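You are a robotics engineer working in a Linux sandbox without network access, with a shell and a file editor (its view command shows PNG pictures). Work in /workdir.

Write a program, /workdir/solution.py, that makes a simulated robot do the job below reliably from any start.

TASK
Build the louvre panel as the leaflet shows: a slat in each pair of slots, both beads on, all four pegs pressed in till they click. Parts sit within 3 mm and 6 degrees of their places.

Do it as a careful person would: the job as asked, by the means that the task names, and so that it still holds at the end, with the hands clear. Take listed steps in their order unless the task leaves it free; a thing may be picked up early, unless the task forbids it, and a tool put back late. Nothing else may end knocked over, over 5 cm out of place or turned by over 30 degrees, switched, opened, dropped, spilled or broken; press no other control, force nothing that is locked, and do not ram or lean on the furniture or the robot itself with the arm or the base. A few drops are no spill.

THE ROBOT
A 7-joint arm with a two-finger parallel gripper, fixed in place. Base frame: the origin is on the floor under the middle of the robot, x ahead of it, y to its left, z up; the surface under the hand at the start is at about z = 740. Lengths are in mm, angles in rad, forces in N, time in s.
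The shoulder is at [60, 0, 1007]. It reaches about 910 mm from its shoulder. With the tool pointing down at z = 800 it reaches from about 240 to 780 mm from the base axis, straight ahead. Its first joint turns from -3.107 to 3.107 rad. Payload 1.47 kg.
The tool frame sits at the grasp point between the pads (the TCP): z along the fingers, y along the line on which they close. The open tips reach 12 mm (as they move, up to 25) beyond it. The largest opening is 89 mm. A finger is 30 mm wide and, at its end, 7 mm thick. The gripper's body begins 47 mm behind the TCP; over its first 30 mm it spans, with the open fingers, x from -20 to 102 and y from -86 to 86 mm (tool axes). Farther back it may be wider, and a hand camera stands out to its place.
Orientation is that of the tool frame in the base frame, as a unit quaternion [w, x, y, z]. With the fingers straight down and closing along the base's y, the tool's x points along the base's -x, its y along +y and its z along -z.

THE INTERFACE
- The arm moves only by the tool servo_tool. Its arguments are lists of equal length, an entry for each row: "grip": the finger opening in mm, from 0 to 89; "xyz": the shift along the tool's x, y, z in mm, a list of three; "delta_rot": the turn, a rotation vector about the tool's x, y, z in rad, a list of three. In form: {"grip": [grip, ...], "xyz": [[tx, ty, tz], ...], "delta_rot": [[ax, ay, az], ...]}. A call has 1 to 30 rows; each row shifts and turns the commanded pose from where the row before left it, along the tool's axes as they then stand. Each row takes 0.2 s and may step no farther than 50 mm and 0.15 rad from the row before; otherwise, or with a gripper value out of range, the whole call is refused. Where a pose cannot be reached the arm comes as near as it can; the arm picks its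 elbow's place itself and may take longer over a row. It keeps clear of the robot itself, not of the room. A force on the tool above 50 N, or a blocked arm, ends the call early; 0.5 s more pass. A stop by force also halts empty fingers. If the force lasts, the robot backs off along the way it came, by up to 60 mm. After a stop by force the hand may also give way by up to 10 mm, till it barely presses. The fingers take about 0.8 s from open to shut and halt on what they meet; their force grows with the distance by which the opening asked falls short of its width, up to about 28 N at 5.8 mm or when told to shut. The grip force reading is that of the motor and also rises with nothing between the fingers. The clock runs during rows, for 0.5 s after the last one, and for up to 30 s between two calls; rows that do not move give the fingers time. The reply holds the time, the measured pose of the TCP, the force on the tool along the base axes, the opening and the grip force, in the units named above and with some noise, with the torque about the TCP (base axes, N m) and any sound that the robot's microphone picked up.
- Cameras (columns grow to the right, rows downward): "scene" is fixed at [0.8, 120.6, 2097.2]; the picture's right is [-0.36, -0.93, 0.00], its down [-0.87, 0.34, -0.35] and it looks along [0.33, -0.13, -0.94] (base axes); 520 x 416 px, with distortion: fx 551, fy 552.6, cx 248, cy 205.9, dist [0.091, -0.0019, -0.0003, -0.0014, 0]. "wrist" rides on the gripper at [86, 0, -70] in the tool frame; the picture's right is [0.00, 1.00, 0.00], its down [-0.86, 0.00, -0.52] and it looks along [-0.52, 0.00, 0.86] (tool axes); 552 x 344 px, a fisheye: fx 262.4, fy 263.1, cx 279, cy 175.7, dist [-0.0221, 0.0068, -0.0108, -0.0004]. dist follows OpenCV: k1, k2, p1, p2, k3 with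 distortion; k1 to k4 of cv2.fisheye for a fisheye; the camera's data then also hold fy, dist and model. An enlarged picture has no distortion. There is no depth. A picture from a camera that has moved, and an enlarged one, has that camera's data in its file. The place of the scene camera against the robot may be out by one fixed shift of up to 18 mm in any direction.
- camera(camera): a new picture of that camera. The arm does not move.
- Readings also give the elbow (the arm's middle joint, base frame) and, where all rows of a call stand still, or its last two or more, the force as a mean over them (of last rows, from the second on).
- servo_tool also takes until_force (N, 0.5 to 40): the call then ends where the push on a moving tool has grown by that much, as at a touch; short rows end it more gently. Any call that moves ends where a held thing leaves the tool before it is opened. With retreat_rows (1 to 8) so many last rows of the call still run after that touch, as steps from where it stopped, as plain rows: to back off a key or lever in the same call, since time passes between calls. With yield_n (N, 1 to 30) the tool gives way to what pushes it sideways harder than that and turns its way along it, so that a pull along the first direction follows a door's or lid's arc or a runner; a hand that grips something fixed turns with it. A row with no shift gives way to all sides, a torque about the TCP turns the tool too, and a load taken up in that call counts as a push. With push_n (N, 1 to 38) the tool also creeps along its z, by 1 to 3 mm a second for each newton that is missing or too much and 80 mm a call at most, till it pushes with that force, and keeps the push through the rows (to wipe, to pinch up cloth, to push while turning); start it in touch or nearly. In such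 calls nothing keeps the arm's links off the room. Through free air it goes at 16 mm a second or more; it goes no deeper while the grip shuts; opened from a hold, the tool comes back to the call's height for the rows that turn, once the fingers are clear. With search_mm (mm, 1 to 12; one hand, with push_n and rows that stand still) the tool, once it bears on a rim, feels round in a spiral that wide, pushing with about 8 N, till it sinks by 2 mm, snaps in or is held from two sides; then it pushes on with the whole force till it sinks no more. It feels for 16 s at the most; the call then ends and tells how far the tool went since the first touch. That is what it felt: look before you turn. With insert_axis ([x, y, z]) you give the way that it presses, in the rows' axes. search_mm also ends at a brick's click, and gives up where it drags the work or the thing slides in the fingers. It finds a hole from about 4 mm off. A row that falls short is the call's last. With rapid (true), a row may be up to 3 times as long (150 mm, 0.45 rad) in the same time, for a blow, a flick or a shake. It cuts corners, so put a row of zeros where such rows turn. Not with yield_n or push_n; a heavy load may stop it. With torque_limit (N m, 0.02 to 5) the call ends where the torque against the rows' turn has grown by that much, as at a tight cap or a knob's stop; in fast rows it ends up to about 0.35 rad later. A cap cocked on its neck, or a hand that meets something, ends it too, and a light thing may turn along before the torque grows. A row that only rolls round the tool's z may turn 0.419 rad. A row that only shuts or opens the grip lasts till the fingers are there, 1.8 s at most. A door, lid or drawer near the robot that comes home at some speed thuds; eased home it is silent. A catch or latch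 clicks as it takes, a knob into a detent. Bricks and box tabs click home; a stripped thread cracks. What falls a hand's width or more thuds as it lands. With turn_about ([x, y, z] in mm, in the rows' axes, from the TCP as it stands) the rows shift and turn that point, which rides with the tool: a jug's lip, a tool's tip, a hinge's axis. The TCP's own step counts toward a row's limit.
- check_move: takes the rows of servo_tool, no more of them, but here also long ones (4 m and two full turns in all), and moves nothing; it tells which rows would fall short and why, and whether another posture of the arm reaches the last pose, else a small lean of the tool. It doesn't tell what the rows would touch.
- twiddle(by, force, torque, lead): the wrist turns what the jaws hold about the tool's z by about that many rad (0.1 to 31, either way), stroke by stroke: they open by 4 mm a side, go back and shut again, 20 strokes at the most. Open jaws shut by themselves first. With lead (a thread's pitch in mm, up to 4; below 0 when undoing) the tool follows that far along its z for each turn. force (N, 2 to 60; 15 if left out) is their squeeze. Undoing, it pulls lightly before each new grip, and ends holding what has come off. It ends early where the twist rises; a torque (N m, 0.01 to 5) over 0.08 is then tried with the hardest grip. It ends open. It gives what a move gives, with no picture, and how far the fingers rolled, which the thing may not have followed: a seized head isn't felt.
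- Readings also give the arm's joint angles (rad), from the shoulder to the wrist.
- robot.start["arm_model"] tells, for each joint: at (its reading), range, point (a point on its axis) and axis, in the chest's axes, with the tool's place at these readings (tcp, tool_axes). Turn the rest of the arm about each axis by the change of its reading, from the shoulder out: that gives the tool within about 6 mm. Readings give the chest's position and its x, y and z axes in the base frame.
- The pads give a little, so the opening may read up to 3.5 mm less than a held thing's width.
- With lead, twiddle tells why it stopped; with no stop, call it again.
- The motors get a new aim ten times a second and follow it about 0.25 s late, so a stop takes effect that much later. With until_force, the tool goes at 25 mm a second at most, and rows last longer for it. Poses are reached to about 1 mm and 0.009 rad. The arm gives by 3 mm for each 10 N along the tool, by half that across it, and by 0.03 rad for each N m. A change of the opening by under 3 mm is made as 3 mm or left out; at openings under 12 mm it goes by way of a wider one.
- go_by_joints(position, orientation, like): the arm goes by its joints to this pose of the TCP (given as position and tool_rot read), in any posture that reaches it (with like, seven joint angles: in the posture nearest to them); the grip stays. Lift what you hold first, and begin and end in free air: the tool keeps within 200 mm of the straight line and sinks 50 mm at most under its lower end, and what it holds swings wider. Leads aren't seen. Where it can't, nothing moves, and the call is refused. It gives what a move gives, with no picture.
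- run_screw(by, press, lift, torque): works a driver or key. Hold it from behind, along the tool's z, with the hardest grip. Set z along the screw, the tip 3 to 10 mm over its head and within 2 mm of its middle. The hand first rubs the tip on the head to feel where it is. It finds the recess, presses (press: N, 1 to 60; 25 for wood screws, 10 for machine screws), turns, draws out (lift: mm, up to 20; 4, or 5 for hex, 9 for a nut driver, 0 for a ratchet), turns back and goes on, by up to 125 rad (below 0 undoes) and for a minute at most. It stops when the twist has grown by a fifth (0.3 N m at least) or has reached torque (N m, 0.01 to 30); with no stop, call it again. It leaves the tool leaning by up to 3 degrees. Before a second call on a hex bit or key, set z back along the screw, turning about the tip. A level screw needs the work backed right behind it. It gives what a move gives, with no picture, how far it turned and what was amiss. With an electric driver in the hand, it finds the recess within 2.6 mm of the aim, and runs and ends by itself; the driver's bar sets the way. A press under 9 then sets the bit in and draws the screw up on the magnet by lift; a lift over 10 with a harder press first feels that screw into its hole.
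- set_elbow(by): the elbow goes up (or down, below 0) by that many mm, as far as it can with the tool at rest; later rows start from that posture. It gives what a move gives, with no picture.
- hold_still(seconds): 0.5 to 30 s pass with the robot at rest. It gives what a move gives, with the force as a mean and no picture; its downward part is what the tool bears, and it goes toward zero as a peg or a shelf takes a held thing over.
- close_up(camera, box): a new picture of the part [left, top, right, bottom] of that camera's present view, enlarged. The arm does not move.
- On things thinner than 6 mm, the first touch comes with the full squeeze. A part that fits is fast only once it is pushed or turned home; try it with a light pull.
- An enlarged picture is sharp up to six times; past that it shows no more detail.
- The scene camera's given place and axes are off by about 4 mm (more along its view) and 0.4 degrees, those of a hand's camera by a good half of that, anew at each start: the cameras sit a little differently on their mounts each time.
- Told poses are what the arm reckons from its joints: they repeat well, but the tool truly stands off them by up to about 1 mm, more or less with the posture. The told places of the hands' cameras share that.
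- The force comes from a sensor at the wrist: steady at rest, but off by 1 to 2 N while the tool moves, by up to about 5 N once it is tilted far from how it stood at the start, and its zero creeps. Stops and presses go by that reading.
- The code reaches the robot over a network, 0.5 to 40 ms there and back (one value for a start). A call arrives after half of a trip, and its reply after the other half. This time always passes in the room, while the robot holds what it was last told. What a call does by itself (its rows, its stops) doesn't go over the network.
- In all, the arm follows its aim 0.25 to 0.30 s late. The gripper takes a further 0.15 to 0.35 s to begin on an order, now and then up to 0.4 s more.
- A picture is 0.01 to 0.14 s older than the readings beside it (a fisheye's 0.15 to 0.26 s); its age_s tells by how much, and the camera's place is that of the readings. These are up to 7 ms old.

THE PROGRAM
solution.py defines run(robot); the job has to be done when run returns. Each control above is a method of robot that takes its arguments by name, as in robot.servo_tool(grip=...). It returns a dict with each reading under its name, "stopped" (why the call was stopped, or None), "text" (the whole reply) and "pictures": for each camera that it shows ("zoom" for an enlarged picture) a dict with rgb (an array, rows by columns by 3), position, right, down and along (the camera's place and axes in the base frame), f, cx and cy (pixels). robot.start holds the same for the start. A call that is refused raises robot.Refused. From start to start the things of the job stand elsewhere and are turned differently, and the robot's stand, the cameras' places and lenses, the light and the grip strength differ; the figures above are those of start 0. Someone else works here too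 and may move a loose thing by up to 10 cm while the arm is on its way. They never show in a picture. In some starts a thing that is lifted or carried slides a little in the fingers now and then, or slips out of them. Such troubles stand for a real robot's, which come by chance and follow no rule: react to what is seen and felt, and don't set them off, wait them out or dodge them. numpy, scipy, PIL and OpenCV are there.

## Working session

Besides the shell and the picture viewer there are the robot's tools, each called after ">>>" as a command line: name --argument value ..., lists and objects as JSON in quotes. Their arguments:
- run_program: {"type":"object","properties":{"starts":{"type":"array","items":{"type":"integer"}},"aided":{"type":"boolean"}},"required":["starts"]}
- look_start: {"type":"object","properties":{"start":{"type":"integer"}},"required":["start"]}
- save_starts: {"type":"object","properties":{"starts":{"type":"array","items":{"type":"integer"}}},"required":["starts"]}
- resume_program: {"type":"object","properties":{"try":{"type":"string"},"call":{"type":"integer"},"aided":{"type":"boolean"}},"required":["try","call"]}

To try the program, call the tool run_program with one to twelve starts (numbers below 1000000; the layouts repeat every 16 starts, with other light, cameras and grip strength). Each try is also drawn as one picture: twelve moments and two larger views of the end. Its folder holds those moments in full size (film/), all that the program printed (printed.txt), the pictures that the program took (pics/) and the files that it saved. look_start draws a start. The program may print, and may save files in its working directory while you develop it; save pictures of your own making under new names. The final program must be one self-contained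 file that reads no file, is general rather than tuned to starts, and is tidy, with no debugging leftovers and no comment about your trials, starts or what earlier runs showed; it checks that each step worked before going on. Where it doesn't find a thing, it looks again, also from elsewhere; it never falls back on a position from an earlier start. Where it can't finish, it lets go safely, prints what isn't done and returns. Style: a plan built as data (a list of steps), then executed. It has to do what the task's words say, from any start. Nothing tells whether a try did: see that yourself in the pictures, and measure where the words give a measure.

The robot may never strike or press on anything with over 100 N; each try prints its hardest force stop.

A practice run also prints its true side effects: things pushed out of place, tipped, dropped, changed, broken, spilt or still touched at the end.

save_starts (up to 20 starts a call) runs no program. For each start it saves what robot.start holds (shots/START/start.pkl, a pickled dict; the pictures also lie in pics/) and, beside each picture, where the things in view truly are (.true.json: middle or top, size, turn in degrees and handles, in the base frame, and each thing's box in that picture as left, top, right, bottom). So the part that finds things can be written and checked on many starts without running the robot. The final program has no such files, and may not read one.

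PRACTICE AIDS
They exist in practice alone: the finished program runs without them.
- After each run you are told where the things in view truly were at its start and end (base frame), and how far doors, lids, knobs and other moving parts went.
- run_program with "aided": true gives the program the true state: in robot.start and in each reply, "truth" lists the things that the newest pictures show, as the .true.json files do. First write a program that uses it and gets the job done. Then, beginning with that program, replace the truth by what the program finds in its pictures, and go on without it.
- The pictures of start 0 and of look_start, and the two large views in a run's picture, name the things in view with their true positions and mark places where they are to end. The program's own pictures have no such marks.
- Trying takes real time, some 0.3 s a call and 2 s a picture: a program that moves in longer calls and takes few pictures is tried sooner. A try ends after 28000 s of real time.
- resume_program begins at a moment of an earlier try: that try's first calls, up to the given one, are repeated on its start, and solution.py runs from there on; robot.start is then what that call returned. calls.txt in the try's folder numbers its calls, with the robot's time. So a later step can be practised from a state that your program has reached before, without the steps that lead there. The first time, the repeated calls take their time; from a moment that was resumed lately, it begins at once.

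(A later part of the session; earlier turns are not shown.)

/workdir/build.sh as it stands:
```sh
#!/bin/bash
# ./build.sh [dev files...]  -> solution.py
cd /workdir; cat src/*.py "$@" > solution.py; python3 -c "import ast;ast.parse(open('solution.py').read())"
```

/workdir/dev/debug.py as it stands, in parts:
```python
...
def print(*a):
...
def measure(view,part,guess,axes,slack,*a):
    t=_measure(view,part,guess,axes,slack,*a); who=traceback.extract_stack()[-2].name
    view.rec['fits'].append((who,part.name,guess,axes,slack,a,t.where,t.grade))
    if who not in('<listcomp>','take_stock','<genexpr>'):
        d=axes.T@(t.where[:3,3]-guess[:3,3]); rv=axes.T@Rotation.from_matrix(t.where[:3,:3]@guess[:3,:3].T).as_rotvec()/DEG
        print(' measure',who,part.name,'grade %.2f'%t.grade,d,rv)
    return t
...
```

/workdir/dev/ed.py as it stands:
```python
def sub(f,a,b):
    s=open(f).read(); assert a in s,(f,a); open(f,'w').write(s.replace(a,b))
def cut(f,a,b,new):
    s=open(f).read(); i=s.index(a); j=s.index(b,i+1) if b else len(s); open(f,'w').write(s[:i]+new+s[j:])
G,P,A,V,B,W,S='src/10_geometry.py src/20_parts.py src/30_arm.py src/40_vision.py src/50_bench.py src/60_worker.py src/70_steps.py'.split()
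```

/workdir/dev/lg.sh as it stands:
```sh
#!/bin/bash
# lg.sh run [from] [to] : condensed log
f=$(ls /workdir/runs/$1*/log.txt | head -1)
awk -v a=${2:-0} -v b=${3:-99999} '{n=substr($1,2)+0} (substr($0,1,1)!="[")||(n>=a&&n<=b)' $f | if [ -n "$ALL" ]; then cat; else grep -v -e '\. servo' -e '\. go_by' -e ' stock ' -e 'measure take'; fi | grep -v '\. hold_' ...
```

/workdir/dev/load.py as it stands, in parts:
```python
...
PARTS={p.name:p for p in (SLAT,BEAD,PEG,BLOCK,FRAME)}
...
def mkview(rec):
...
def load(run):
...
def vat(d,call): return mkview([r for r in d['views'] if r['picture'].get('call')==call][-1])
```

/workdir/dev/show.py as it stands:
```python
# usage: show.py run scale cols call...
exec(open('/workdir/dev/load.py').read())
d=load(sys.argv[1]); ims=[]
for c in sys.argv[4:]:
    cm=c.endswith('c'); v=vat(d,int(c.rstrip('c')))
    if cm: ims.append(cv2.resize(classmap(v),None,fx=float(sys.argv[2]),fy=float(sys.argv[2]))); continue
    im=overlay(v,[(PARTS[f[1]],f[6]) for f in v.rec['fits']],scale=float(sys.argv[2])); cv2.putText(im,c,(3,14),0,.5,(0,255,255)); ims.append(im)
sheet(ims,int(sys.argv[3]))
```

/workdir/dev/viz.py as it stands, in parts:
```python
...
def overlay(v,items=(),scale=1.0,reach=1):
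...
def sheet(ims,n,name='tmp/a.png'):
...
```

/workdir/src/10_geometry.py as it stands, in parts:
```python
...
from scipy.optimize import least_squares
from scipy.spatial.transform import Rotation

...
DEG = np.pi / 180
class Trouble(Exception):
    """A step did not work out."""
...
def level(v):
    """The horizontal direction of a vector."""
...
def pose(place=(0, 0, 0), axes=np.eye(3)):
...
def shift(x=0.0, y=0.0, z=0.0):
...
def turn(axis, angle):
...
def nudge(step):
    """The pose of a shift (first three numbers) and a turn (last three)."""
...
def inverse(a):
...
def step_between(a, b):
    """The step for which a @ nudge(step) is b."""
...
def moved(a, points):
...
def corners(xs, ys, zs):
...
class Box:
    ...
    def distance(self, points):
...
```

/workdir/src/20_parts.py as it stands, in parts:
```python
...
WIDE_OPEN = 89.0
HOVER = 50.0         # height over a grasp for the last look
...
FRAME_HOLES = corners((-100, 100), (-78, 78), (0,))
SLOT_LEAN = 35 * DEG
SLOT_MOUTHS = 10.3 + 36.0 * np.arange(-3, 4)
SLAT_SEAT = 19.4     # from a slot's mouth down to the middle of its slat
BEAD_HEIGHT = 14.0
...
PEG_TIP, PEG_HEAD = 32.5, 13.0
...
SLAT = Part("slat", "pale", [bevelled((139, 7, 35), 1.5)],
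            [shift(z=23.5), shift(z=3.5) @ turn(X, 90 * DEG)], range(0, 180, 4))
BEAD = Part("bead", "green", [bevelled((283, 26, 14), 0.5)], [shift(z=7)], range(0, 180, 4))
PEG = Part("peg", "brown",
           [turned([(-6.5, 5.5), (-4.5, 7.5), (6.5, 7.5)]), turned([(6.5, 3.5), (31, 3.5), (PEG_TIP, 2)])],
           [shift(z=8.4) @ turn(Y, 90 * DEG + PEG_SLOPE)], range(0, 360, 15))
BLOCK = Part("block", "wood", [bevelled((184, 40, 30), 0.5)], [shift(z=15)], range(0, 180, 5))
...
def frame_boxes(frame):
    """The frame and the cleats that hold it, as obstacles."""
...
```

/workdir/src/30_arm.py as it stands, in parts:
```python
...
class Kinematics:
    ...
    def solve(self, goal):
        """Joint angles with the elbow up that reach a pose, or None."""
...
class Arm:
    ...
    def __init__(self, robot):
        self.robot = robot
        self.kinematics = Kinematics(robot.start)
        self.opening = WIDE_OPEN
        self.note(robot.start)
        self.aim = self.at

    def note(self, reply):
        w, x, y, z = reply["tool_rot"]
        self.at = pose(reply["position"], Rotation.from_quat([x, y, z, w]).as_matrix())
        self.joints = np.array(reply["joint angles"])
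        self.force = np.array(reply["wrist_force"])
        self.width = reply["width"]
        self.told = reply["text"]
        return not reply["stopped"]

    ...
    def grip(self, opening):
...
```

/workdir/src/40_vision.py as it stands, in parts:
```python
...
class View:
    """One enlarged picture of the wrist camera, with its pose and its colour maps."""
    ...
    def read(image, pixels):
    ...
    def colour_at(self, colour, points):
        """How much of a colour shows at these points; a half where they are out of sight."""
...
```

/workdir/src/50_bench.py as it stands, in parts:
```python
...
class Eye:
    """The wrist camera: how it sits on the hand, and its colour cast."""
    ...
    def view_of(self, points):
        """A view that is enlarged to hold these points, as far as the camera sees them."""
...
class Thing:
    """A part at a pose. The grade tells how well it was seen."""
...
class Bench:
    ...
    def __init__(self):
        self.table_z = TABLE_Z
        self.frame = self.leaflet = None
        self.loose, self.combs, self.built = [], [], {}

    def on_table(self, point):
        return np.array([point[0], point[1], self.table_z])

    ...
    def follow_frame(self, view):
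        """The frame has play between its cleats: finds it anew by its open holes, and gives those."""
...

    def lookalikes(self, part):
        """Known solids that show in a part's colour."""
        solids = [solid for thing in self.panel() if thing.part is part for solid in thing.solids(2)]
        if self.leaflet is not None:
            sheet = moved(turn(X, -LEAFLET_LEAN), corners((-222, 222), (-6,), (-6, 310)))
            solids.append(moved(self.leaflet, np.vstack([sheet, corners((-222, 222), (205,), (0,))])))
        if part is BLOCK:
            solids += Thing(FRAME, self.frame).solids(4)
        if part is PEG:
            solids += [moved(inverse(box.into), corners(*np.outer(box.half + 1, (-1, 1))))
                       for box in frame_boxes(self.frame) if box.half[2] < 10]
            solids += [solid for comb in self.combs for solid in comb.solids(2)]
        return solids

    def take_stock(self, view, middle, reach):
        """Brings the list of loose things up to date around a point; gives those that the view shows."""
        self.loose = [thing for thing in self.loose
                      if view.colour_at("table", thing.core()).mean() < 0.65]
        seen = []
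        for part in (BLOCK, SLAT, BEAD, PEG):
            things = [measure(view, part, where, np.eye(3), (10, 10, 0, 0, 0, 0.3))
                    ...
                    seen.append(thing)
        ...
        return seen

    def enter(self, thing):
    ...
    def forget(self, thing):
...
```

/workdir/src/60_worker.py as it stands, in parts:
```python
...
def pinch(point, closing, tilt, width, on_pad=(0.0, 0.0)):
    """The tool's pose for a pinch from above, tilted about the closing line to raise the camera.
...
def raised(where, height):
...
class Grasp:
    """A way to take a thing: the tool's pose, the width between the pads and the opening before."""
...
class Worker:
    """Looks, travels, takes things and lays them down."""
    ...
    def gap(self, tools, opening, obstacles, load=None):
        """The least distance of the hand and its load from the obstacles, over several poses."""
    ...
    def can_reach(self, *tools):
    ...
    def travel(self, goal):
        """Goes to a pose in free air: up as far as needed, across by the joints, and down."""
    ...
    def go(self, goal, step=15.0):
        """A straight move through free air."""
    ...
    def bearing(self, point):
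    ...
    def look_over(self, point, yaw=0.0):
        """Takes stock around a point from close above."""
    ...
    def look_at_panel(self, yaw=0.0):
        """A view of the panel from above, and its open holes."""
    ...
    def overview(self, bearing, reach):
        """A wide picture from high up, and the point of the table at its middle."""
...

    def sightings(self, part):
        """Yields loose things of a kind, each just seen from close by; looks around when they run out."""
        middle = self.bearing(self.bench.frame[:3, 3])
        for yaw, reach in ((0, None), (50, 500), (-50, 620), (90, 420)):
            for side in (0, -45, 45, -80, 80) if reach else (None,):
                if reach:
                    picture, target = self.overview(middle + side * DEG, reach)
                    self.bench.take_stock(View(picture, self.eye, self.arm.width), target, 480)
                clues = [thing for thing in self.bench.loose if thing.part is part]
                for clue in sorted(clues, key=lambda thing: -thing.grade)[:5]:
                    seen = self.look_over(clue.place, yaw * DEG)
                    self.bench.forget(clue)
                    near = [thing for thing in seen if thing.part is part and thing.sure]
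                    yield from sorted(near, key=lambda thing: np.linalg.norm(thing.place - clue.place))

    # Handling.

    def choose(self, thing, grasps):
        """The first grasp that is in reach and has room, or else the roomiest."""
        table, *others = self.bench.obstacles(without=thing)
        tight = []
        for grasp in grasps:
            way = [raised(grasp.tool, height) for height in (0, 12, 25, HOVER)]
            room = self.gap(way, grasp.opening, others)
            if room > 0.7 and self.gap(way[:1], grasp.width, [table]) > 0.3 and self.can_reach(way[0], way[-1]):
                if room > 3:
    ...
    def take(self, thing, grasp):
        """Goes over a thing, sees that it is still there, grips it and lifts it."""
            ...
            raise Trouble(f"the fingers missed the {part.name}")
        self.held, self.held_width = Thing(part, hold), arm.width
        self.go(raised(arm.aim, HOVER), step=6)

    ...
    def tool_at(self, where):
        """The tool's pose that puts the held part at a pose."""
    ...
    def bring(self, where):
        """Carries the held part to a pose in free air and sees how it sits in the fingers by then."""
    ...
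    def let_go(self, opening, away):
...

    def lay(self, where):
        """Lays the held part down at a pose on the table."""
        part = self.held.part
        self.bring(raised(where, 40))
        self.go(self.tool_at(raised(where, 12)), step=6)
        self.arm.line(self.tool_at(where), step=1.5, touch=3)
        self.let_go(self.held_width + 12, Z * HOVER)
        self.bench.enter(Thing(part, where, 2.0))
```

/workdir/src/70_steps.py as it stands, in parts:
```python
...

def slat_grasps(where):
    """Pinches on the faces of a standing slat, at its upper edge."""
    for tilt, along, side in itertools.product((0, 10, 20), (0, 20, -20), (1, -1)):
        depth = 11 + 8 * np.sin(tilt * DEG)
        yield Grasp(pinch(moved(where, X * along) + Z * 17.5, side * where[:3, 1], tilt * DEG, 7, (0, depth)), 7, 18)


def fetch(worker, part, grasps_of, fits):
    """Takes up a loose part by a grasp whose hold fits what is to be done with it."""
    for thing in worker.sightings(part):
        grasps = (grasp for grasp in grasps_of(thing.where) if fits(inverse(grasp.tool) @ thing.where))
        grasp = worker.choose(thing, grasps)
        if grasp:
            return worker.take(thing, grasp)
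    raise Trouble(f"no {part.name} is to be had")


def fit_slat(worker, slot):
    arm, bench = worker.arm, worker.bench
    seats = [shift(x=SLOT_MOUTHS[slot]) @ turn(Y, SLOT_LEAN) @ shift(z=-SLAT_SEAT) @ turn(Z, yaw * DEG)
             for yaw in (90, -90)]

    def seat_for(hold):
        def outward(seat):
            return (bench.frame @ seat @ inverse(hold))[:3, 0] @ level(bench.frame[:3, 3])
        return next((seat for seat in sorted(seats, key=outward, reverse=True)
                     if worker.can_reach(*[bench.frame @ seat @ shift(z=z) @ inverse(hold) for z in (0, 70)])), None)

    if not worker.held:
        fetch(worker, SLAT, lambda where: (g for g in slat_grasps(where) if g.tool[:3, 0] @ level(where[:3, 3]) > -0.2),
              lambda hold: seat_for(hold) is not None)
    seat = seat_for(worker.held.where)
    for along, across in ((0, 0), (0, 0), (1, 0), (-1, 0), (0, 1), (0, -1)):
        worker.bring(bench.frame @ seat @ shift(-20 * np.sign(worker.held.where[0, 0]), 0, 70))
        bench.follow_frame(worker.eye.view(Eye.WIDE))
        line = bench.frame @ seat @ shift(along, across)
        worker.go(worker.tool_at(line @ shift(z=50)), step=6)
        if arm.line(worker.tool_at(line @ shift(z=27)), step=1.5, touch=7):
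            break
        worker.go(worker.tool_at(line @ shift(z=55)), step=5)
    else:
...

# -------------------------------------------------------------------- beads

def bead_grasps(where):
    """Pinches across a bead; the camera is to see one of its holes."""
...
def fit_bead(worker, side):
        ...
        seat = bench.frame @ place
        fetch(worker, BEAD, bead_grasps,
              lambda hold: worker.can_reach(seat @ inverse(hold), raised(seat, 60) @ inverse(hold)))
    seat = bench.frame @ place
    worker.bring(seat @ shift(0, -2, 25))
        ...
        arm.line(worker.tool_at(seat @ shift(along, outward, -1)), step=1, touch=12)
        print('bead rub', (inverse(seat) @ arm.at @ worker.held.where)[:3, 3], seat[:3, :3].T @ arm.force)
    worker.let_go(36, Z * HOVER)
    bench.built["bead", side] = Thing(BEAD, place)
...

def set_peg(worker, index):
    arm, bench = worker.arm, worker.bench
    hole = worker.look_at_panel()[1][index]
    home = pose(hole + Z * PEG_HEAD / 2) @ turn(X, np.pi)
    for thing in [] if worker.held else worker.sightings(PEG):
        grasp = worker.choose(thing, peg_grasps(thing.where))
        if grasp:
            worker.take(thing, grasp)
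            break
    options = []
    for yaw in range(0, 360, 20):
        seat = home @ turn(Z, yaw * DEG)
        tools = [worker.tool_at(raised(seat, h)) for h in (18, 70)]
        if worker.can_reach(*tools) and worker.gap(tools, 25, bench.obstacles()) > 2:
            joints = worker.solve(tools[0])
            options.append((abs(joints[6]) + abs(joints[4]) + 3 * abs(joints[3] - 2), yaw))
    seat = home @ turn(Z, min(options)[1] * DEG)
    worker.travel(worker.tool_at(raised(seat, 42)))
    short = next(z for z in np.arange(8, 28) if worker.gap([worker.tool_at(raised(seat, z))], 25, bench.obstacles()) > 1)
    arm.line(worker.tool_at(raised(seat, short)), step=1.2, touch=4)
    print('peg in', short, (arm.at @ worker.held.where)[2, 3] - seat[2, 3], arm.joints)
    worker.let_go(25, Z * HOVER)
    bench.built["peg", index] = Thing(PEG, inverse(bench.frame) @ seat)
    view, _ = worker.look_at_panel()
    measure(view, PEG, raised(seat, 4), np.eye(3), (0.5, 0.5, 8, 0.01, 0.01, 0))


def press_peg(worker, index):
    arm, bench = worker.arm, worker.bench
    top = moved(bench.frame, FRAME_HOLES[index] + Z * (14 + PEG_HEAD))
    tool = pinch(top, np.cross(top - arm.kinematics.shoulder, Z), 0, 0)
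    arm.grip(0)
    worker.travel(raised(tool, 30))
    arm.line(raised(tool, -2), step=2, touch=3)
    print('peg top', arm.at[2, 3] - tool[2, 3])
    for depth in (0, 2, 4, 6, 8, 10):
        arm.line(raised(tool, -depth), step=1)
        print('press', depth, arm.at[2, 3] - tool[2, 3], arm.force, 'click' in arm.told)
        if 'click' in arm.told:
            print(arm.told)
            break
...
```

View /workdir/tmp/a.png

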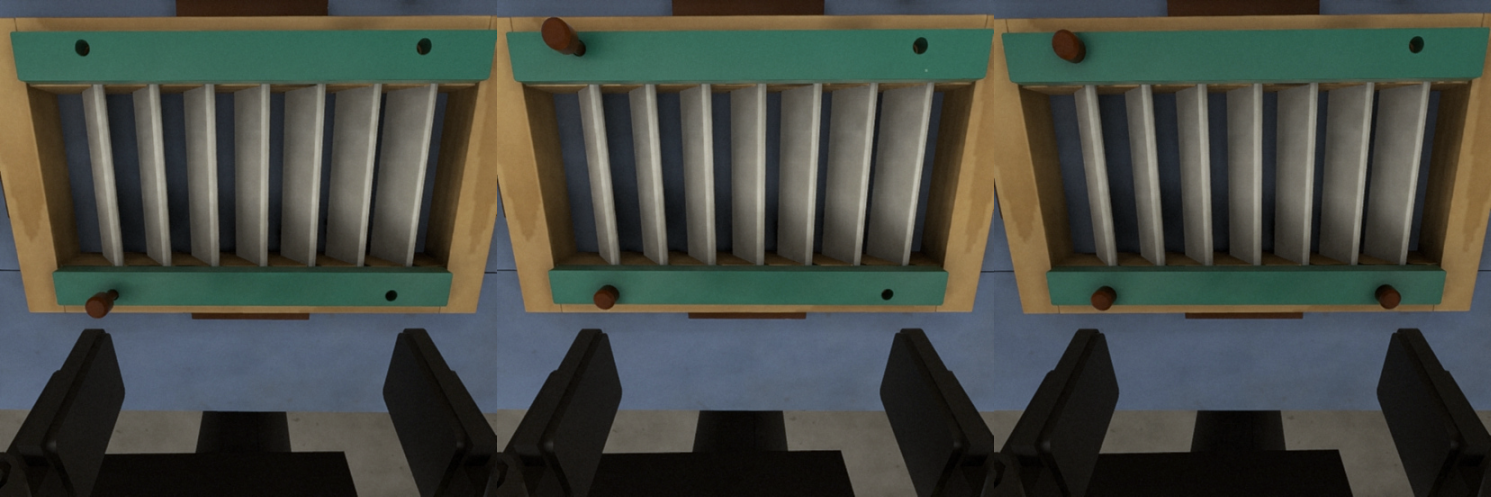

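```bash
cd /workdir && grep -B1 -A1 heard runs/015*/log.txt | cut -c1-140 | tail -7
python3 - <<'EOF'
exec(open('dev/ed.py').read())
sub(A,'''        self.told = reply["text"]
''','''        self.clicks += any(sound in str(reply.get("heard")) for sound in ("snap", "click"))
''')
sub(A,"self.opening = WIDE_OPEN\n","self.opening, self.clicks = WIDE_OPEN, 0\n")
sub(B,"""        self.loose, self.combs, self.built = [], [], {}
""","""        self.loose, self.combs, self.built = [], [], {}
        self.grid = corners(range(0, 900, 15), range(-750, 751, 15), (0,))
        self.is_table = np.zeros(len(self.grid), bool)
""")
sub(B,"""        seen = []
        for part in (BLOCK""","""        self.is_table |= view.colour_at("table", self.grid + Z * self.table_z) > 0.9
        seen = []
        for part in (BLOCK""")
sub(B,"""    def lookalikes""",'''    def bare_spots(self, room, without):
        """Points of the table with so much room around them."""
        points = self.grid + Z * self.table_z
        bare = self.is_table & (np.min([box.distance(points) for box in self.obstacles(without)[1:]], 0) > 5)
        return points[cKDTree(points[~bare]).query(points)[0] > room]

    def lookalikes''')
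sub(G,"from scipy.spatial.transform","from scipy.spatial import cKDTree\nfrom scipy.spatial.transform")
cut(W,'    def sightings','    # Handling.','''    def sightings(self, part):
        """Yields loose things of a kind, each just seen from close by; looks around when they run out."""
        bench = self.bench
        middle = self.bearing(bench.frame[:3, 3])
        for yaw, reach in ((0, None), (45, 520), (-45, 640)):
            for side in (-75, -35, 0, 35, 75) if reach else ():
                picture, target = self.overview(middle + side * DEG, reach)
                bench.take_stock(View(picture, self.eye, self.arm.width), target, 480)
            visited = []
            for _ in range(6):
                clues = [thing for thing in bench.loose if thing.part is part
                         and all(np.linalg.norm(thing.place - place) > (15 if thing.sure else 60) for place in visited)]
                if not clues:
                    break
                clue = max(clues, key=lambda thing: thing.grade)
                visited.append(clue.place)
                seen = self.look_over(clue.place, yaw * DEG)
                bench.forget(clue)
                near = [thing for thing in seen if thing.part is part and thing.sure]
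                yield from sorted(near, key=lambda thing: np.linalg.norm(thing.place - clue.place))

''')
sub(W,"""        self.held, self.held_width = Thing(part, hold), arm.width
""","""        stray = nudge(step_between(arm.at, tool) * [1, 0, 1, 0, 1, 0])
        self.held, self.held_width = Thing(part, stray @ hold), arm.width
""")
cut(W,'    def lay(self',None,'''    def lay(self, where):
        """Lays the held part down at a pose on the table."""
        part = self.held.part
        self.travel(self.tool_at(raised(where, 40)))
        self.arm.line(self.tool_at(where), step=2.5, touch=3)
        self.let_go(self.held_width + 12, Z * HOVER)
        self.bench.enter(Thing(part, where, 2.0))

    def free_place(self, thing, hold, grasps_of):
        """A pose on bare table to which a thing can be taken by this hold, and where these grasps work."""
        part, shoulder = thing.part, self.arm.kinematics.shoulder
        spots = self.bench.bare_spots(part.radius + 25, thing)
        spots = spots[np.abs(np.linalg.norm((spots - shoulder)[:, :2], axis=1) - 470) < 140]
        for _ in range(8):
            if not len(spots):
                break
            spot = spots[np.linalg.norm(spots - thing.place, axis=1).argmin()]
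            spots = spots[np.linalg.norm(spots - spot, axis=1) > 70]
            for yaw in sorted(range(-180, 180, 30), key=abs):
                where = pose(spot + Z * (thing.where[2, 3] - spot[2])) @ turn(Z, yaw * DEG) @ pose(axes=thing.where[:3, :3])
                tool = where @ inverse(hold)
                if self.choose(thing, [Grasp(raised(tool, 1), 50, 50)], 6) and self.choose(thing, grasps_of(where), 6):
                    return where
        return None

    def fetch(self, part, grasps_of, other_grasps_of):
        """Takes up a loose part by one of these grasps. Where none works, it is first laid elsewhere."""
        for _ in range(3):
            for thing in self.sightings(part):
                grasp = self.choose(thing, grasps_of(thing.where))
                if grasp:
                    return self.take(thing, grasp)
                grasp = self.choose(thing, other_grasps_of(thing.where))
                place = self.free_place(thing, inverse(grasp.tool) @ thing.where, grasps_of) if grasp else None
                if place is not None:
                    self.take(thing, grasp)
                    self.lay(place)
                    break
            else:
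                break
        raise Trouble(f"no {part.name} is to be had")


''')
sub(W,"def choose(self, thing, grasps):","def choose(self, thing, grasps, least=0.7):")
sub(W,"if room > 0.7 and","if room > least and")
cut(S,'def slat_grasps','# -------------------------------------------------------------------- beads','''def slat_grasps(where):
    """Pinches on the faces of a standing slat, at its upper edge."""
    if abs(where[2, 2]) < 0.9:
        return
    outward = np.sign(np.cross(Z, where[:3, 1]) @ where[:3, 3])
    for side, tilt, along in itertools.product((outward, -outward), (0, 10, 20), (0, 20, -20)):
        depth = 11 + 8 * np.sin(tilt * DEG)
        yield Grasp(pinch(moved(where, X * along) + Z * 17.5, side * where[:3, 1], tilt * DEG, 7, (0, depth)), 7, 18)


def fit_slat(worker, slot):
    arm, bench = worker.arm, worker.bench
    seats = [shift(x=SLOT_MOUTHS[slot]) @ turn(Y, SLOT_LEAN) @ shift(z=-SLAT_SEAT) @ turn(Z, yaw * DEG)
             for yaw in (90, -90)]

    def seat_for(hold):
        def outward(seat):
            return (bench.frame @ seat @ inverse(hold))[:3, 0] @ level(bench.frame[:3, 3])
        return next((seat for seat in sorted(seats, key=outward, reverse=True)
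                     if worker.can_reach(*[bench.frame @ seat @ shift(z=z) @ inverse(hold) for z in (0, 70)])), None)

    def grasps_of(where):
        return (grasp for grasp in slat_grasps(where) if seat_for(inverse(grasp.tool) @ where) is not None)

    if not worker.held:
        worker.fetch(SLAT, grasps_of, lambda where: [])
    seat = seat_for(worker.held.where)
    for along, across in ((0, 0), (0, 0), (1, 0), (-1, 0), (0, 1), (0, -1)):
        worker.bring(bench.frame @ seat @ shift(-20 * np.sign(worker.held.where[0, 0]), 0, 70))
        bench.follow_frame(worker.eye.view(Eye.WIDE))
        line = bench.frame @ seat @ shift(along, across)
        worker.go(worker.tool_at(line @ shift(z=50)), step=6)
        if arm.line(worker.tool_at(line @ shift(z=27)), step=1.5, touch=7):
            break
        worker.go(worker.tool_at(line @ shift(z=55)), step=5)
    else:
        raise Trouble("the slat does not enter its slots")
    short = next((z for z in np.arange(-1.5, 27) if worker.gap(
        [worker.tool_at(line @ shift(z=z))], 13, frame_boxes(bench.frame)) > 0.8), 27)
    arm.line(worker.tool_at(line @ shift(z=short)), step=2.5, touch=10)
    proud = (inverse(line) @ arm.at @ worker.held.where)[2, 3]
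    print('slat in', short, proud)
    worker.let_go(13, line[:3, 2] * 50)
    view = worker.eye.view_of(moved(line, SLAT.skin))
    if not measure(view, SLAT, line, line[:3, :3], (0.5, 0.5, 10, 0, 0.05, 0.005)).sure:
        raise Trouble("the slat did not stay in its slots")
    if proud > 1.5:
        crest = moved(bench.frame, X * (SLOT_MOUTHS[slot] - 3))
        tool = pinch(crest, arm.aim[:3, 1], 0, 0)
        arm.grip(0)
        worker.travel(pose(line[:3, 2] * 45) @ tool)
        arm.line(pose(line[:3, 2] * -3) @ tool, step=3, touch=8)
        print('slat pushed', arm.at[2, 3] - tool[2, 3], arm.force)
        worker.go(raised(tool, HOVER), step=8)
    bench.built["slat", slot] = Thing(SLAT, seat)


''')
sub(S,'''        fetch(worker, BEAD, bead_grasps,
              lambda hold: worker.can_reach(seat @ inverse(hold), raised(seat, 60) @ inverse(hold)))
''','''        worker.fetch(BEAD, lambda where: (grasp for grasp in bead_grasps(where) if worker.can_reach(
            *[raised(seat, height) @ inverse(where) @ grasp.tool for height in (0, 60)])), bead_grasps)
''')
sub(S,"""        print('bead rub', (inverse(seat) @ arm.at @ worker.held.where)[:3, 3], seat[:3, :3].T @ arm.force)
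""","""    print('bead rub', (inverse(seat) @ arm.at @ worker.held.where)[:3, 3], seat[:3, :3].T @ arm.force)
""")
cut(S,'def set_peg',None,'''def set_peg(worker, index):
    arm, bench = worker.arm, worker.bench
    if not worker.held:
        for yaw in (0, 40, -40):
            holes = worker.look_at_panel(yaw * DEG)[1]
            if index in holes:
                break
        else:
            raise Trouble("the peg's hole is not to be seen")
        bench.mouth = holes[index]
        worker.fetch(PEG, peg_grasps, peg_shifting_grasps)
    home = pose(bench.mouth + Z * PEG_HEAD / 2) @ turn(X, np.pi)
    obstacles, options = bench.obstacles(), []
    for yaw in range(0, 360, 20):
        tool = worker.tool_at(home @ turn(Z, yaw * DEG))
        if worker.can_reach(raised(tool, 10), raised(tool, 70)):
            short = next((z for z in range(9, 22, 2) if worker.gap([raised(tool, z)], 25, obstacles) > 1.2), None)
            joints = worker.solve(raised(tool, 10))
            if short:
                options.append((abs(joints[6]) + abs(joints[4]) + 3 * abs(joints[3] - 2) + short / 2, yaw, short))
    _, yaw, short = min(options)
    tool = worker.tool_at(home @ turn(Z, yaw * DEG))
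    worker.travel(raised(tool, 42))
    ahead, aside = level(tool[:3, 0]), tool[:3, 1]
    for offset in (0 * ahead, 1.5 * ahead, -1.5 * ahead, 1.5 * aside, -1.5 * aside):
        line = pose(offset) @ tool
        worker.go(raised(line, 33), step=2)
        arm.line(raised(line, short), step=1.2, touch=11)
        print('peg in', short, arm.at[2, 3] - tool[2, 3], arm.at[:2, 3] - line[:2, 3], arm.force, arm.joints)
        if arm.at[2, 3] - tool[2, 3] < max(19.5, short + 1.5):
            break
        worker.go(raised(line, 38), step=3)
    else:
        raise Trouble("the peg does not enter its hole")
    worker.let_go(25, Z * HOVER)
    bench.built["peg", index] = Thing(PEG, inverse(bench.frame) @ raised(home, 16))
    view, _ = worker.look_at_panel()
    measure(view, PEG, raised(home, 13), np.eye(3), (0.5, 0.5, 8, 0.01, 0.01, 0))


def press_peg(worker, index):
    arm, bench = worker.arm, worker.bench
    top = moved(bench.frame, FRAME_HOLES[index] + Z * (BEAD_HEIGHT + PEG_HEAD))
    tool = pinch(top, np.cross(top - arm.kinematics.shoulder, Z), 0, 0)
    arm.grip(0)
    worker.travel(raised(tool, 36))
    idle, clicks = arm.force, arm.clicks
    arm.line(raised(tool, -2), step=2, touch=3)
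    print('peg top', arm.at[2, 3] - tool[2, 3])
    for _ in range(16):
        push = arm.force - idle
        if arm.clicks > clicks or push[2] > 38:
            break
        ease = np.clip(0.12 * push + 0.4 * (top - arm.at[:3, 3]), -1, 1) * [1, 1, 0]
        arm.line(pose(ease - 2.2 * Z) @ arm.aim, step=1.2)
        print('press', arm.at[:3, 3] - tool[:3, 3], arm.force - idle, arm.clicks)
    worker.go(raised(tool, HOVER), step=8)
    bench.built["peg", index] = Thing(PEG, pose(FRAME_HOLES[index] + Z * (BEAD_HEIGHT + PEG_HEAD / 2)) @ turn(X, np.pi))


def finish(worker):
    worker.look_at_panel()


# --------------------------------------------------------------------- plan

PLAN = ([(survey,)] + [(fit_slat, slot) for slot in range(7)] + [(fit_bead, side) for side in range(2)]
        + [(step, hole) for hole in range(4) for step in (set_peg, press_peg)] + [(finish,)])


def run(robot):
    worker = Worker(robot)
    for step, *arguments in PLAN:
        for _ in range(3):
            try:
                print('==', step.__name__, arguments)
                step(worker, *arguments)
                break
            except Trouble as trouble:
                print('TROUBLE', trouble)
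                if 'left the' in str(trouble):
                    worker.look_over(worker.bench.on_table(worker.arm.at[:3, 3]))
        else:
            return
''')
# true in-hand offsets, for the log
sub('dev/debug.py',"""        print(' measure',who,part.name,'grade %.2f'%t.grade,d,rv)""","""        tr=[x for x in (view.rec['picture'].get('truth') or []) if x['name'].endswith(part.name)]
        mid=moved(t.where,Z*13*(part is PEG)); e=''
        if tr: x=min(tr,key=lambda x:np.linalg.norm(mid-x['centre'])); e='true-fit %s tilt %s'%((axes.T@(x['centre']-mid)).round(1),x['tilt'])
        print(' measure',who,part.name,'grade %.2f'%t.grade,d,rv,e)""")
EOF
./build.sh dev/debug.py
```

```text
[147] press 4 1.808624932227417 [-4.3 0.3 10.1] False
[148] . servo t 541.2 [576.1, 74.3, 826.5] F [-4.0, 1.1, 9.9] w 0.0   {'heard': 'snap', 'stops so far': '1, the hardest at 50 N'}
[148] press 6 0.10862493222737157 [-4. 1.1 9.9] False
--
[185] press 4 1.908624932227326 [-2.1 0.6 9.6] False
[186] . servo t 602.8 [417.3, -121.9, 826.5] F [-2.4, 0.4, 9.7] w 0.0   {'heard': 'snap', 'stops so far': '1, the hardest at 50 N'}
[186] press 6 0.10862493222737157 [-2.4 0.4 9.7] False
```

>>> run_program --starts '[8,9,11,14]' --aided true

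```text
start 8: the program ran to its end; ended at 743 s after 491 calls; force stops 0; side effects: none; picture: runs/016_start8/film.png
truly, at the start (base frame, mm): louvre slat middle [505.0, 408.0, 763.0], turned -91.0 degrees; louvre slat middle [504.0, 376.0, 763.0], turned -91.0 degrees; louvre slat middle [503.0, 344.0, 763.0], turned -91.0 degrees; louvre slat middle [502.0, 312.0, 763.0], turned -91.0 degrees; louvre slat middle [502.0, 280.0, 763.0], turned -91.0 degrees; louvre slat middle [501.0, 248.0, 763.0], turned -91.0 degrees; louvre slat middle [500.0, 216.0, 763.0], turned -91.0 degrees; louvre bead middle [503.0, -248.0, 747.0], turned -178.0 degrees; louvre bead middle [663.0, -332.0, 747.0], turned 176.0 degrees; bead peg middle [326.0, -308.0, 746.0], turned -167.0 degrees; bead peg middle [379.0, -308.0, 746.0], turned 67.0 degrees; bead peg middle [478.0, -321.0, 746.0], turned -133.0 degrees; bead peg middle [617.0, -145.0, 746.0], turned -29.0 degrees
truly, at the end (base frame, mm): louvre slat middle [496.0, 49.0, 759.0], turned -91.0 degrees; louvre slat middle [497.0, 85.0, 759.0], turned -91.0 degrees; louvre slat middle [495.0, 13.0, 759.0], turned -91.0 degrees; louvre slat middle [494.0, -23.0, 759.0], turned -91.0 degrees; louvre slat middle [493.0, -59.0, 759.0], turned -91.0 degrees; louvre slat middle [493.0, -95.0, 759.0], turned -91.0 degrees; louvre slat middle [493.0, -131.0, 759.0], turned -91.0 degrees; louvre bead middle [420.0, -22.0, 782.0], turned 89.0 degrees; louvre bead middle [568.0, -24.0, 782.0], turned -91.0 degrees; bead peg middle [570.0, -125.0, 781.0], turned -15.0 degrees; bead peg middle [418.0, 78.0, 782.0], turned 15.0 degrees; bead peg middle [574.0, 75.0, 782.0], turned 114.0 degrees;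 bead peg middle [414.0, -122.0, 782.0], turned -5.0 degrees; louvre frame middle [494.0, -23.0, 759.0], turned -91.0 degrees; leaflet middle [820.0, -35.0, 873.0], turned -107.0 degrees

start 9: the program ran to its end; ended at 677 s after 465 calls; force stops 0; side effects: none; picture: runs/016_start9/film.png
truly, at the start (base frame, mm): louvre slat middle [495.0, 399.0, 763.0], turned -92.0 degrees; louvre slat middle [494.0, 367.0, 763.0], turned -92.0 degrees; louvre slat middle [493.0, 335.0, 763.0], turned -92.0 degrees; louvre slat middle [492.0, 303.0, 763.0], turned -92.0 degrees; louvre slat middle [491.0, 271.0, 763.0], turned -92.0 degrees; louvre slat middle [490.0, 239.0, 763.0], turned -92.0 degrees; louvre slat middle [489.0, 207.0, 763.0], turned -92.0 degrees; louvre bead middle [413.0, -282.0, 747.0], turned 175.0 degrees; louvre bead middle [614.0, -126.0, 747.0], turned -94.0 degrees; bead peg middle [337.0, -360.0, 746.0], turned -127.0 degrees; bead peg middle [521.0, -391.0, 746.0], turned -167.0 degrees; bead peg middle [623.0, -453.0, 746.0], turned -129.0 degrees; bead peg middle [305.0, -219.0, 746.0], turned 171.0 degrees; louvre frame middle [482.0, -32.0, 759.0], turned -92.0 degrees; leaflet middle [804.0, -31.0, 873.0], turned -81.0 degrees
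truly, at the end (base frame, mm): louvre slat middle [484.0, 40.0, 759.0], turned -92.0 degrees; louvre slat middle [485.0, 76.0, 759.0], turned -92.0 degrees; louvre slat middle [483.0, 4.0, 759.0], turned -92.0 degrees; louvre slat middle [482.0, -32.0, 759.0], turned -92.0 degrees; louvre slat middle [480.0, -68.0, 759.0], turned -92.0 degrees; louvre bead middle [554.0, -34.0, 782.0], turned -92.0 degrees; louvre bead middle [408.0, -29.0, 782.0], turned 88.0 degrees; bead peg middle [563.0, 66.0, 782.0], turned -15.0 degrees; bead peg middle [521.0, -391.0, 746.0], turned -167.0 degrees; bead peg middle [400.0, -129.0, 783.0], turned -35.0 degrees; louvre frame middle [482.0, -32.0, 759.0], turned -92.0 degrees; leaflet middle [804.0, -31.0, 873.0], turned -81.0 degrees

start 11: the program ran to its end; ended at 835 s after 564 calls; force stops 0; side effects: none; picture: runs/016_start11/film.png
truly, at the start (base frame, mm): louvre slat middle [162.0, 656.0, 763.0], turned -46.0 degrees; louvre slat middle [184.0, 633.0, 763.0], turned -46.0 degrees; louvre slat middle [207.0, 609.0, 763.0], turned -46.0 degrees; louvre slat middle [229.0, 586.0, 763.0], turned -46.0 degrees; louvre slat middle [251.0, 563.0, 763.0], turned -46.0 degrees; louvre slat middle [273.0, 540.0, 763.0], turned -46.0 degrees; louvre slat middle [295.0, 517.0, 763.0], turned -46.0 degrees; louvre bead middle [618.0, 166.0, 747.0], turned -139.0 degrees; louvre bead middle [647.0, 95.0, 747.0], turned 46.0 degrees; bead peg middle [868.0, 99.0, 746.0], turned 118.0 degrees; bead peg middle [780.0, 252.0, 746.0], turned -17.0 degrees; bead peg middle [795.0, 144.0, 746.0], turned 15.0 degrees; bead peg middle [611.0, -73.0, 746.0], turned 169.0 degrees; louvre frame middle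 [460.0, 344.0, 759.0], turned -46.0 degrees
truly, at the end (base frame, mm): louvre slat middle [483.0, 318.0, 759.0], turned -46.0 degrees; louvre slat middle [508.0, 292.0, 759.0], turned -46.0 degrees; louvre slat middle [533.0, 266.0, 759.0], turned -46.0 degrees; louvre slat middle [458.0, 344.0, 759.0], turned -46.0 degrees; louvre slat middle [384.0, 422.0, 759.0], turned -46.0 degrees; louvre slat middle [409.0, 396.0, 759.0], turned -46.0 degrees; louvre slat middle [433.0, 370.0, 759.0], turned -46.0 degrees; louvre bead middle [405.0, 293.0, 782.0], turned 134.0 degrees; louvre bead middle [512.0, 395.0, 782.0], turned -46.0 degrees; bead peg middle [471.0, 218.0, 782.0], turned 85.0 degrees; bead peg middle [446.0, 470.0, 782.0], turned -67.0 degrees; bead peg middle [795.0, 144.0, 746.0], turned 15.0 degrees; bead peg middle [333.0, 362.0, 782.0], turned 134.0 degrees; leaflet middle [747.0, 545.0, 873.0], turned -57.0 degrees; louvre frame middle [459.0, 344.0, 759.0], turned -46.0 degrees

start 14: the program ran to its end; ended at 455 s after 293 calls; force stops 1, the hardest at 50 N; side effects: none; picture: runs/016_start14/film.png
truly, at the start (base frame, mm): louvre slat middle [609.0, 386.0, 763.0], turned -97.0 degrees; louvre slat middle [605.0, 355.0, 763.0], turned -97.0 degrees; louvre slat middle [601.0, 323.0, 763.0], turned -97.0 degrees; louvre slat middle [597.0, 291.0, 763.0], turned -97.0 degrees; louvre slat middle [594.0, 259.0, 763.0], turned -97.0 degrees; louvre slat middle [590.0, 227.0, 763.0], turned -97.0 degrees; louvre slat middle [586.0, 196.0, 763.0], turned -97.0 degrees; louvre bead middle [488.0, -266.0, 747.0], turned 163.0 degrees; louvre bead middle [511.0, -338.0, 747.0], turned -7.0 degrees; bead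 peg middle [789.0, -347.0, 746.0], turned -28.0 degrees; bead peg middle [403.0, -520.0, 746.0], turned -40.0 degrees; bead peg middle [525.0, -516.0, 746.0], turned -66.0 degrees; bead peg middle [438.0, -375.0, 746.0], turned -165.0 degrees; louvre frame middle [557.0, -42.0, 759.0], turned -97.0 degrees; leaflet middle [817.0, 10.0, 873.0], turned -106.0 degrees
truly, at the end (base frame, mm): louvre slat middle [565.0, 29.0, 759.0], turned -97.0 degrees; louvre slat middle [552.0, -78.0, 759.0], turned -97.0 degrees; louvre slat middle [556.0, -42.0, 759.0], turned -97.0 degrees; louvre slat middle [570.0, 65.0, 759.0], turned -97.0 degrees; louvre slat middle [547.0, -114.0, 759.0], turned -97.0 degrees; louvre slat middle [543.0, -149.0, 759.0], turned -97.0 degrees; louvre slat middle [561.0, -6.0, 759.0], turned -97.0 degrees; louvre bead middle [488.0, -266.0, 747.0], turned 163.0 degrees; louvre bead middle [511.0, -338.0, 747.0], turned -7.0 degrees; bead peg middle [789.0, -347.0, 746.0], turned -28.0 degrees; bead peg middle [403.0, -520.0, 746.0], turned -40.0 degrees; bead peg middle [525.0, -516.0, 746.0], turned -66.0 degrees; bead peg middle [438.0, -375.0, 746.0], turned -165.0 degrees; louvre frame middle [557.0, -42.0, 759.0], turned -97.0 degrees; leaflet middle [817.0, 10.0, 873.0], turned -106.0 degrees
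```

```bash
cd /workdir; for r in runs/016*; do echo $r; grep -e TROUBLE -e REFUSED -e Error -e heard -e 'leave' -e 'slid' $r/log.txt | cut -c1-200 | head -12; grep '==' $r/log.txt | tail -1; done
```

```text
runs/016_start11
[316] . servo t 462.6 [333.4, 362.9, 825.8] F [1.7, -1.7, 10.2] w 0.0   {'heard': 'snap'}
[374] . servo t 552.3 [444.3, 469.8, 825.0] F [-0.2, -1.8, 10.9] w 0.0   {'heard': 'snap'}
[433] . servo t 643.9 [471.4, 219.3, 825.6] F [-1.3, -1.2, 10.1] w 0.0   {'heard': 'snap'}
[471] REFUSED go_by_joints it found no way there; nothing moved
[477] TROUBLE no peg is to be had
[513] REFUSED go_by_joints it found no way there; nothing moved
[519] TROUBLE no peg is to be had
[555] REFUSED go_by_joints it found no way there; nothing moved
[561] TROUBLE no peg is to be had
[519] == set_peg [3]
runs/016_start14
[216] TROUBLE a move fell short
[254] TROUBLE no slat is to be had
[293] TROUBLE no slat is to be had
[254] == fit_slat [6]
runs/016_start8
[260] TROUBLE the fingers met something over the bead
[345] . servo t 514.4 [418.4, 76.9, 825.4] F [-0.1, -0.5, 9.7] w 0.0   {'heard': 'snap'}
[385] . servo t 576.1 [573.5, 74.4, 825.2] F [-1.3, -1.8, 10.1] w 0.0   {'heard': 'snap'}
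[449] . servo t 676.8 [415.7, -122.5, 825.9] F [-0.1, -0.4, 9.6] w 0.0   {'heard': 'snap'}
[486] . servo t 736.1 [571.1, -124.5, 825.0] F [-2.4, 0.4, 9.6] w 0.0   {'heard': 'snap'}
[487] == finish []
runs/016_start9
[332] . servo t 492.6 [405.9, 71.2, 825.5] F [-0.8, 0.9, 10.2] w 0.0   {'heard': 'snap'}
[344] TROUBLE the peg is no longer where it was
[380] . servo t 565.1 [561.4, 64.7, 825.7] F [-0.2, 0.3, 10.8] w 0.0   {'heard': 'snap'}
[392] TROUBLE the peg is no longer where it was
[396] REFUSED go_by_joints it found no way there; nothing moved
[430] . servo t 636.7 [399.0, -128.8, 826.5] F [0.1, 2.1, 10.6] w 0.0   {'heard': 'snap'}
[442] TROUBLE the peg is no longer where it was
[453] TROUBLE the peg is no longer where it was
[464] TROUBLE the peg is no longer where it was
[453] == set_peg [3]
```

```bash
cd /workdir && ALL=1 dev/lg.sh 016_start14 205 216; echo; ALL=1 dev/lg.sh 016_start8 253 268; echo;  ALL=1 dev/lg.sh 016_start9 337 344;  ALL=1 dev/lg.sh 016_start9 393 398; grep -h -e 'slat pushed' -e 'bead rub' -e 'peg in' runs/016*/log.txt | cut -c1-150
```

```text
[205] follow [0.04 0.32] 0.00 [(1, [-0.3, -0.0]), (3, [0.0, 0.0])]
[206] . servo t 316.4 [538.1, -194.6, 827.8] F [0.9, -0.3, 0.7] w 6.8   
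[207] . servo t 320.2 [539.7, -182.2, 809.6] F [1.0, -0.4, 0.9] w 6.8 touch  
[208] . servo t 321.4 [540.1, -178.0, 803.3] F [0.4, -0.3, 1.1] w 6.8 touch  
[208] slat in 19.5 19.83548968752993
[209] . servo t 322.5 [540.1, -177.9, 803.7] F [0.4, 0.3, 1.6] w 12.9   
[210] . servo t 324.5 [536.4, -206.5, 844.3] F [0.5, 0.1, 0.9] w 13.3   
[212] measure fit_slat slat grade 0.71 [ 0.29 -0.15 5.17] [-0. 5.77 -0.16] true-fit [-1.7 0.4 -3. ] tilt 36
[213] . servo t 327.0 [536.4, -206.3, 844.2] F [0.8, -0.2, 0.9] w 0.0   
[214] . go_by t 328.4 [540.7, -180.0, 834.2] F [0.6, -0.5, 0.9] w 0.0   
[215] . servo t 332.1 [544.2, -154.7, 797.1] F [-0.9, -2.3, 5.0] w 0.0 touch  
[215] slat pushed -0.7711858797149489 [-0.9 -2.3 5. ]
[216] . servo t 333.0 [545.5, -155.9, 799.2] F [1.1, -0.9, 2.5] w 0.0  stopped in row 2: the force on the tool passed its limit at 50 N (the readings are from after the stop) 
[216] TROUBLE a move fell short
[216] == fit_slat [6]

[254] stock 254 1.1s ['block [ 476 -408 754] 0.80', 'bead [ 503 -249 746] 1.00', 'peg [ 616 -144 746] 0.95', 'peg [ 480 -322 746] 0.94']
[255] . servo t 381.2 [485.4, -239.1, 933.4] F [-0.6, 0.7, -0.4] w 55.9   
[256] . go_by t 382.5 [528.5, -248.1, 819.8] F [-0.4, 0.5, -0.5] w 55.9   
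[258] measure take bead grade 1.00 [-0.01 0.4 0. ] [ 0. 0. -0.06] true-fit [0.2 0.4 0.6] tilt 0
[259] . servo t 385.8 [527.8, -247.1, 815.4] F [-0.4, 0.2, -0.4] w 36.0   
[260] . servo t 388.7 [527.9, -247.1, 778.4] F [-1.1, 0.7, 0.8] w 36.0 touch stopped in row 12: TOUCHED 
[260] TROUBLE the fingers met something over the bead
[260] == fit_bead [1]
[261] . servo t 390.0 [526.7, -249.4, 777.7] F [-0.9, -2.4, -1.1] w 88.3   
[262] . servo t 391.2 [528.2, -246.9, 823.6] F [-0.5, 0.0, -0.3] w 88.8   
[263] . go_by t 392.9 [448.3, -20.4, 937.8] F [-0.6, 0.5, -0.4] w 88.8   
[265] follow [-0.34 -0.29] -0.04 [(0, [0.2, -0.1]), (1, [-0.1, 0.2]), (2, [0.3, -0.5]), (3, [-0.1, 0.0])]
[266] . go_by t 396.9 [162.8, -472.5, 1104.1] F [-0.4, 0.4, -0.2] w 88.8   
[268] stock 268 1.2s ['block? [ 475 -408 754] 0.56', 'bead? [ 446 -263 746] 0.30', 'peg [ 478 -322 746] 0.93']

[337] follow [0.32 0.05] 0.00 [(1, [-0.1, 0.0]), (2, [0.0, 0.8]), (3, [0.0, -0.4])]
[338] . go_by t 500.8 [506.5, -378.6, 932.9] F [-1.0, 0.1, 0.9] w 88.8   
[340] stock 340 0.6s ['block [ 460 -417 755] 0.94', 'peg [ 335 -358 746] 0.96', 'peg [ 522 -392 746] 0.73']
[341] . servo t 504.9 [506.6, -377.8, 933.5] F [-1.2, 0.6, 0.8] w 68.9   
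[342] . go_by t 506.6 [519.9, -380.7, 813.7] F [-0.1, 0.3, 0.5] w 68.9   
[344] measure take peg grade 0.17 [-0.38 0.23 0. ] [-0. 0. -0.3] true-fit [ 1.5 0.6 -0.1] tilt 81
[344] TROUBLE the peg is no longer where it was
[344] == set_peg [1]
[393] . servo t 580.0 [519.7, -381.1, 814.7] F [0.1, 1.1, 0.6] w 88.3   
[394] . go_by t 582.1 [432.4, -30.0, 937.2] F [-1.1, 0.8, 1.2] w 88.3   
[396] follow [0.22 0.03] 0.01 [(2, [-0.1, 0.9]), (3, [0.0, -0.3])]
[396] REFUSED go_by_joints it found no way there; nothing moved
[397] . servo t 587.0 [291.1, -203.9, 933.4] F [-0.3, 0.7, 1.2] w 88.3   
[186] slat pushed -1.4275056581184344 [ 0.4 -0.3 3.5]
[216] slat pushed -1.227505658118389 [ 1.2 -1.1 3.1]
[241] bead rub [-0.11 0.89 -0.13] [ 0.66 -5.08 2.6 ]
[271] bead rub [-0.29 1.87 -0.09] [-1.3 -2.78 -0.2 ]
[297] peg in 15 15.696729555368961 [-0.5 0.33] [ 1. -1.6 3.4] [ 1.13 0.41 0.03 1.95 -0.48 1.17 -0.65]
[356] peg in 15 16.604243939103753 [0.54 0.1 ] [-1.2 -1.3 1.9] [0.66 0.47 0.12 1.95 0.8 0.55 1.49]
[414] peg in 15 15.469072976963616 [-0.09 0.16] [ 0.6 -1.1 2.3] [ 0.72 0.42 0.01 1.95 -0.51 1.14 -0.72]
[185] slat pushed -1.071185879715017 [-1.1 -2.2 4.3]
[215] slat pushed -0.7711858797149489 [-0.9 -2.3 5. ]
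[186] slat pushed -1.0286598814989247 [-0.6 -0.5 3.3]
[216] slat pushed -0.8286598814988793 [-1.6 -2.1 3.5]
[242] bead rub [-1.2 0.91 -0.26] [ 0.9 -5.18 4.5 ]
[301] bead rub [-0.64 1.86 -0.33] [-1.08 -1.32 1.9 ]
[326] peg in 13 15.667653186528923 [0.32 0.01] [-1.9 0.5 4.2] [0.15 0.36 0.01 2.02 0.08 1.3 0.11]
[365] peg in 19 18.296158549631286 [0.45 0.18] [-1.2 0.7 0. ] [ 0.46 0.52 -0.01 1.87 -0.76 1.13 -0.83]
[424] peg in 15 24.343784209769296 [0.27 0.41] [-0.9 0.3 -0.4] [-0.33 0.45 -0.01 1.87 0.01 1.45 0.01]
[427] peg in 15 25.44378420976932 [ 0.06 -0.08] [-1.2 0.6 -0.1] [-0.33 0.45 -0.01 1.87 0.01 1.45 0.01]
[430] peg in 15 15.543784209769228 [1.58 0.19] [-1.4 0.8 3.5] [-0.32 0.46 -0.02 1.88 0.01 1.43 0.01]
[469] peg in 9 10.552534644890102 [ 0.02 -0.24] [-2.3 0.3 2.8] [-0.19 0.9 0. 1.14 -0.09 1.64 -0.17]
[186] slat pushed -1.2761163717993895 [-1.6 -2.7 4.5]
[216] slat pushed -1.476116371799435 [-1.6 -1.6 4.6]
[242] bead rub [ 0.1 0.66 -0.09] [ 0.35 -4.49 5.1 ]
[272] bead rub [-0.32 1.24 0.01] [-1. -2.94 1.8 ]
[315] peg in 11 11.991196798595865 [-0.27 0. ] [ 0.3 -0.4 3.2] [0.14 0.32 0.01 2.08 0.07 1.28 0.11]
[363] peg in 9 10.415186322747672 [0.27 0.17] [0.6 0.1 3.3] [0.09 0.82 0.01 1.26 0.04 1.59 0.09]
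[411] peg in 17 16.997197372985966 [ 0.3 -0.06] [1.3 0.2 1.3] [-0.35 0.42 -0.01 1.93 -0. 1.41 -0.01]
```

```bash
cd /workdir && ALL=1 dev/lg.sh 016_start11 436 446 | grep stock; python3 - <<'EOF'
exec(open('dev/load.py').read())
d=load('016_start9'); ims=[]
for c in (340,344):
    v=vat(d,c); ims.append(overlay(v,[(PARTS[f[1]],f[6]) for f in v.rec['fits']],scale=.9))
d=load('016_start11')
v=mkview([r for r in d['views'] if r['picture']['call']>439][0]); ims.append(overlay(v,[(PARTS[f[1]],f[6]) for f in v.rec['fits']],scale=.9))
sheet(ims,3)
EOF
cat > solution.py <<'EOF'
import numpy as np, cv2
def run(robot):
    r=robot.close_up(camera='wrist',box=[180,130,380,260]); cv2.imwrite('a.png',r['pictures']['zoom']['rgb'][:,:,::-1])
    print(r['position'],r['wrist_force'])
    for i in range(8):
        r=robot.servo_tool(grip=[0],xyz=[[0,0,-1.5]],delta_rot=[[0,0,0]])
        print(r['position'],r['wrist_force'],r['moment'],r['width'],r['stopped'])
        if r['stopped']: break
    r=robot.close_up(camera='wrist',box=[180,130,380,260]); cv2.imwrite('b.png',r['pictures']['zoom']['rgb'][:,:,::-1])
EOF
```

```text
[441] stock 441 0.6s ['block [715 55 755] 0.91', 'peg [794 144 746] 0.77']
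[444] stock 444 0.3s ['block? [715 61 755] 0.60']
```

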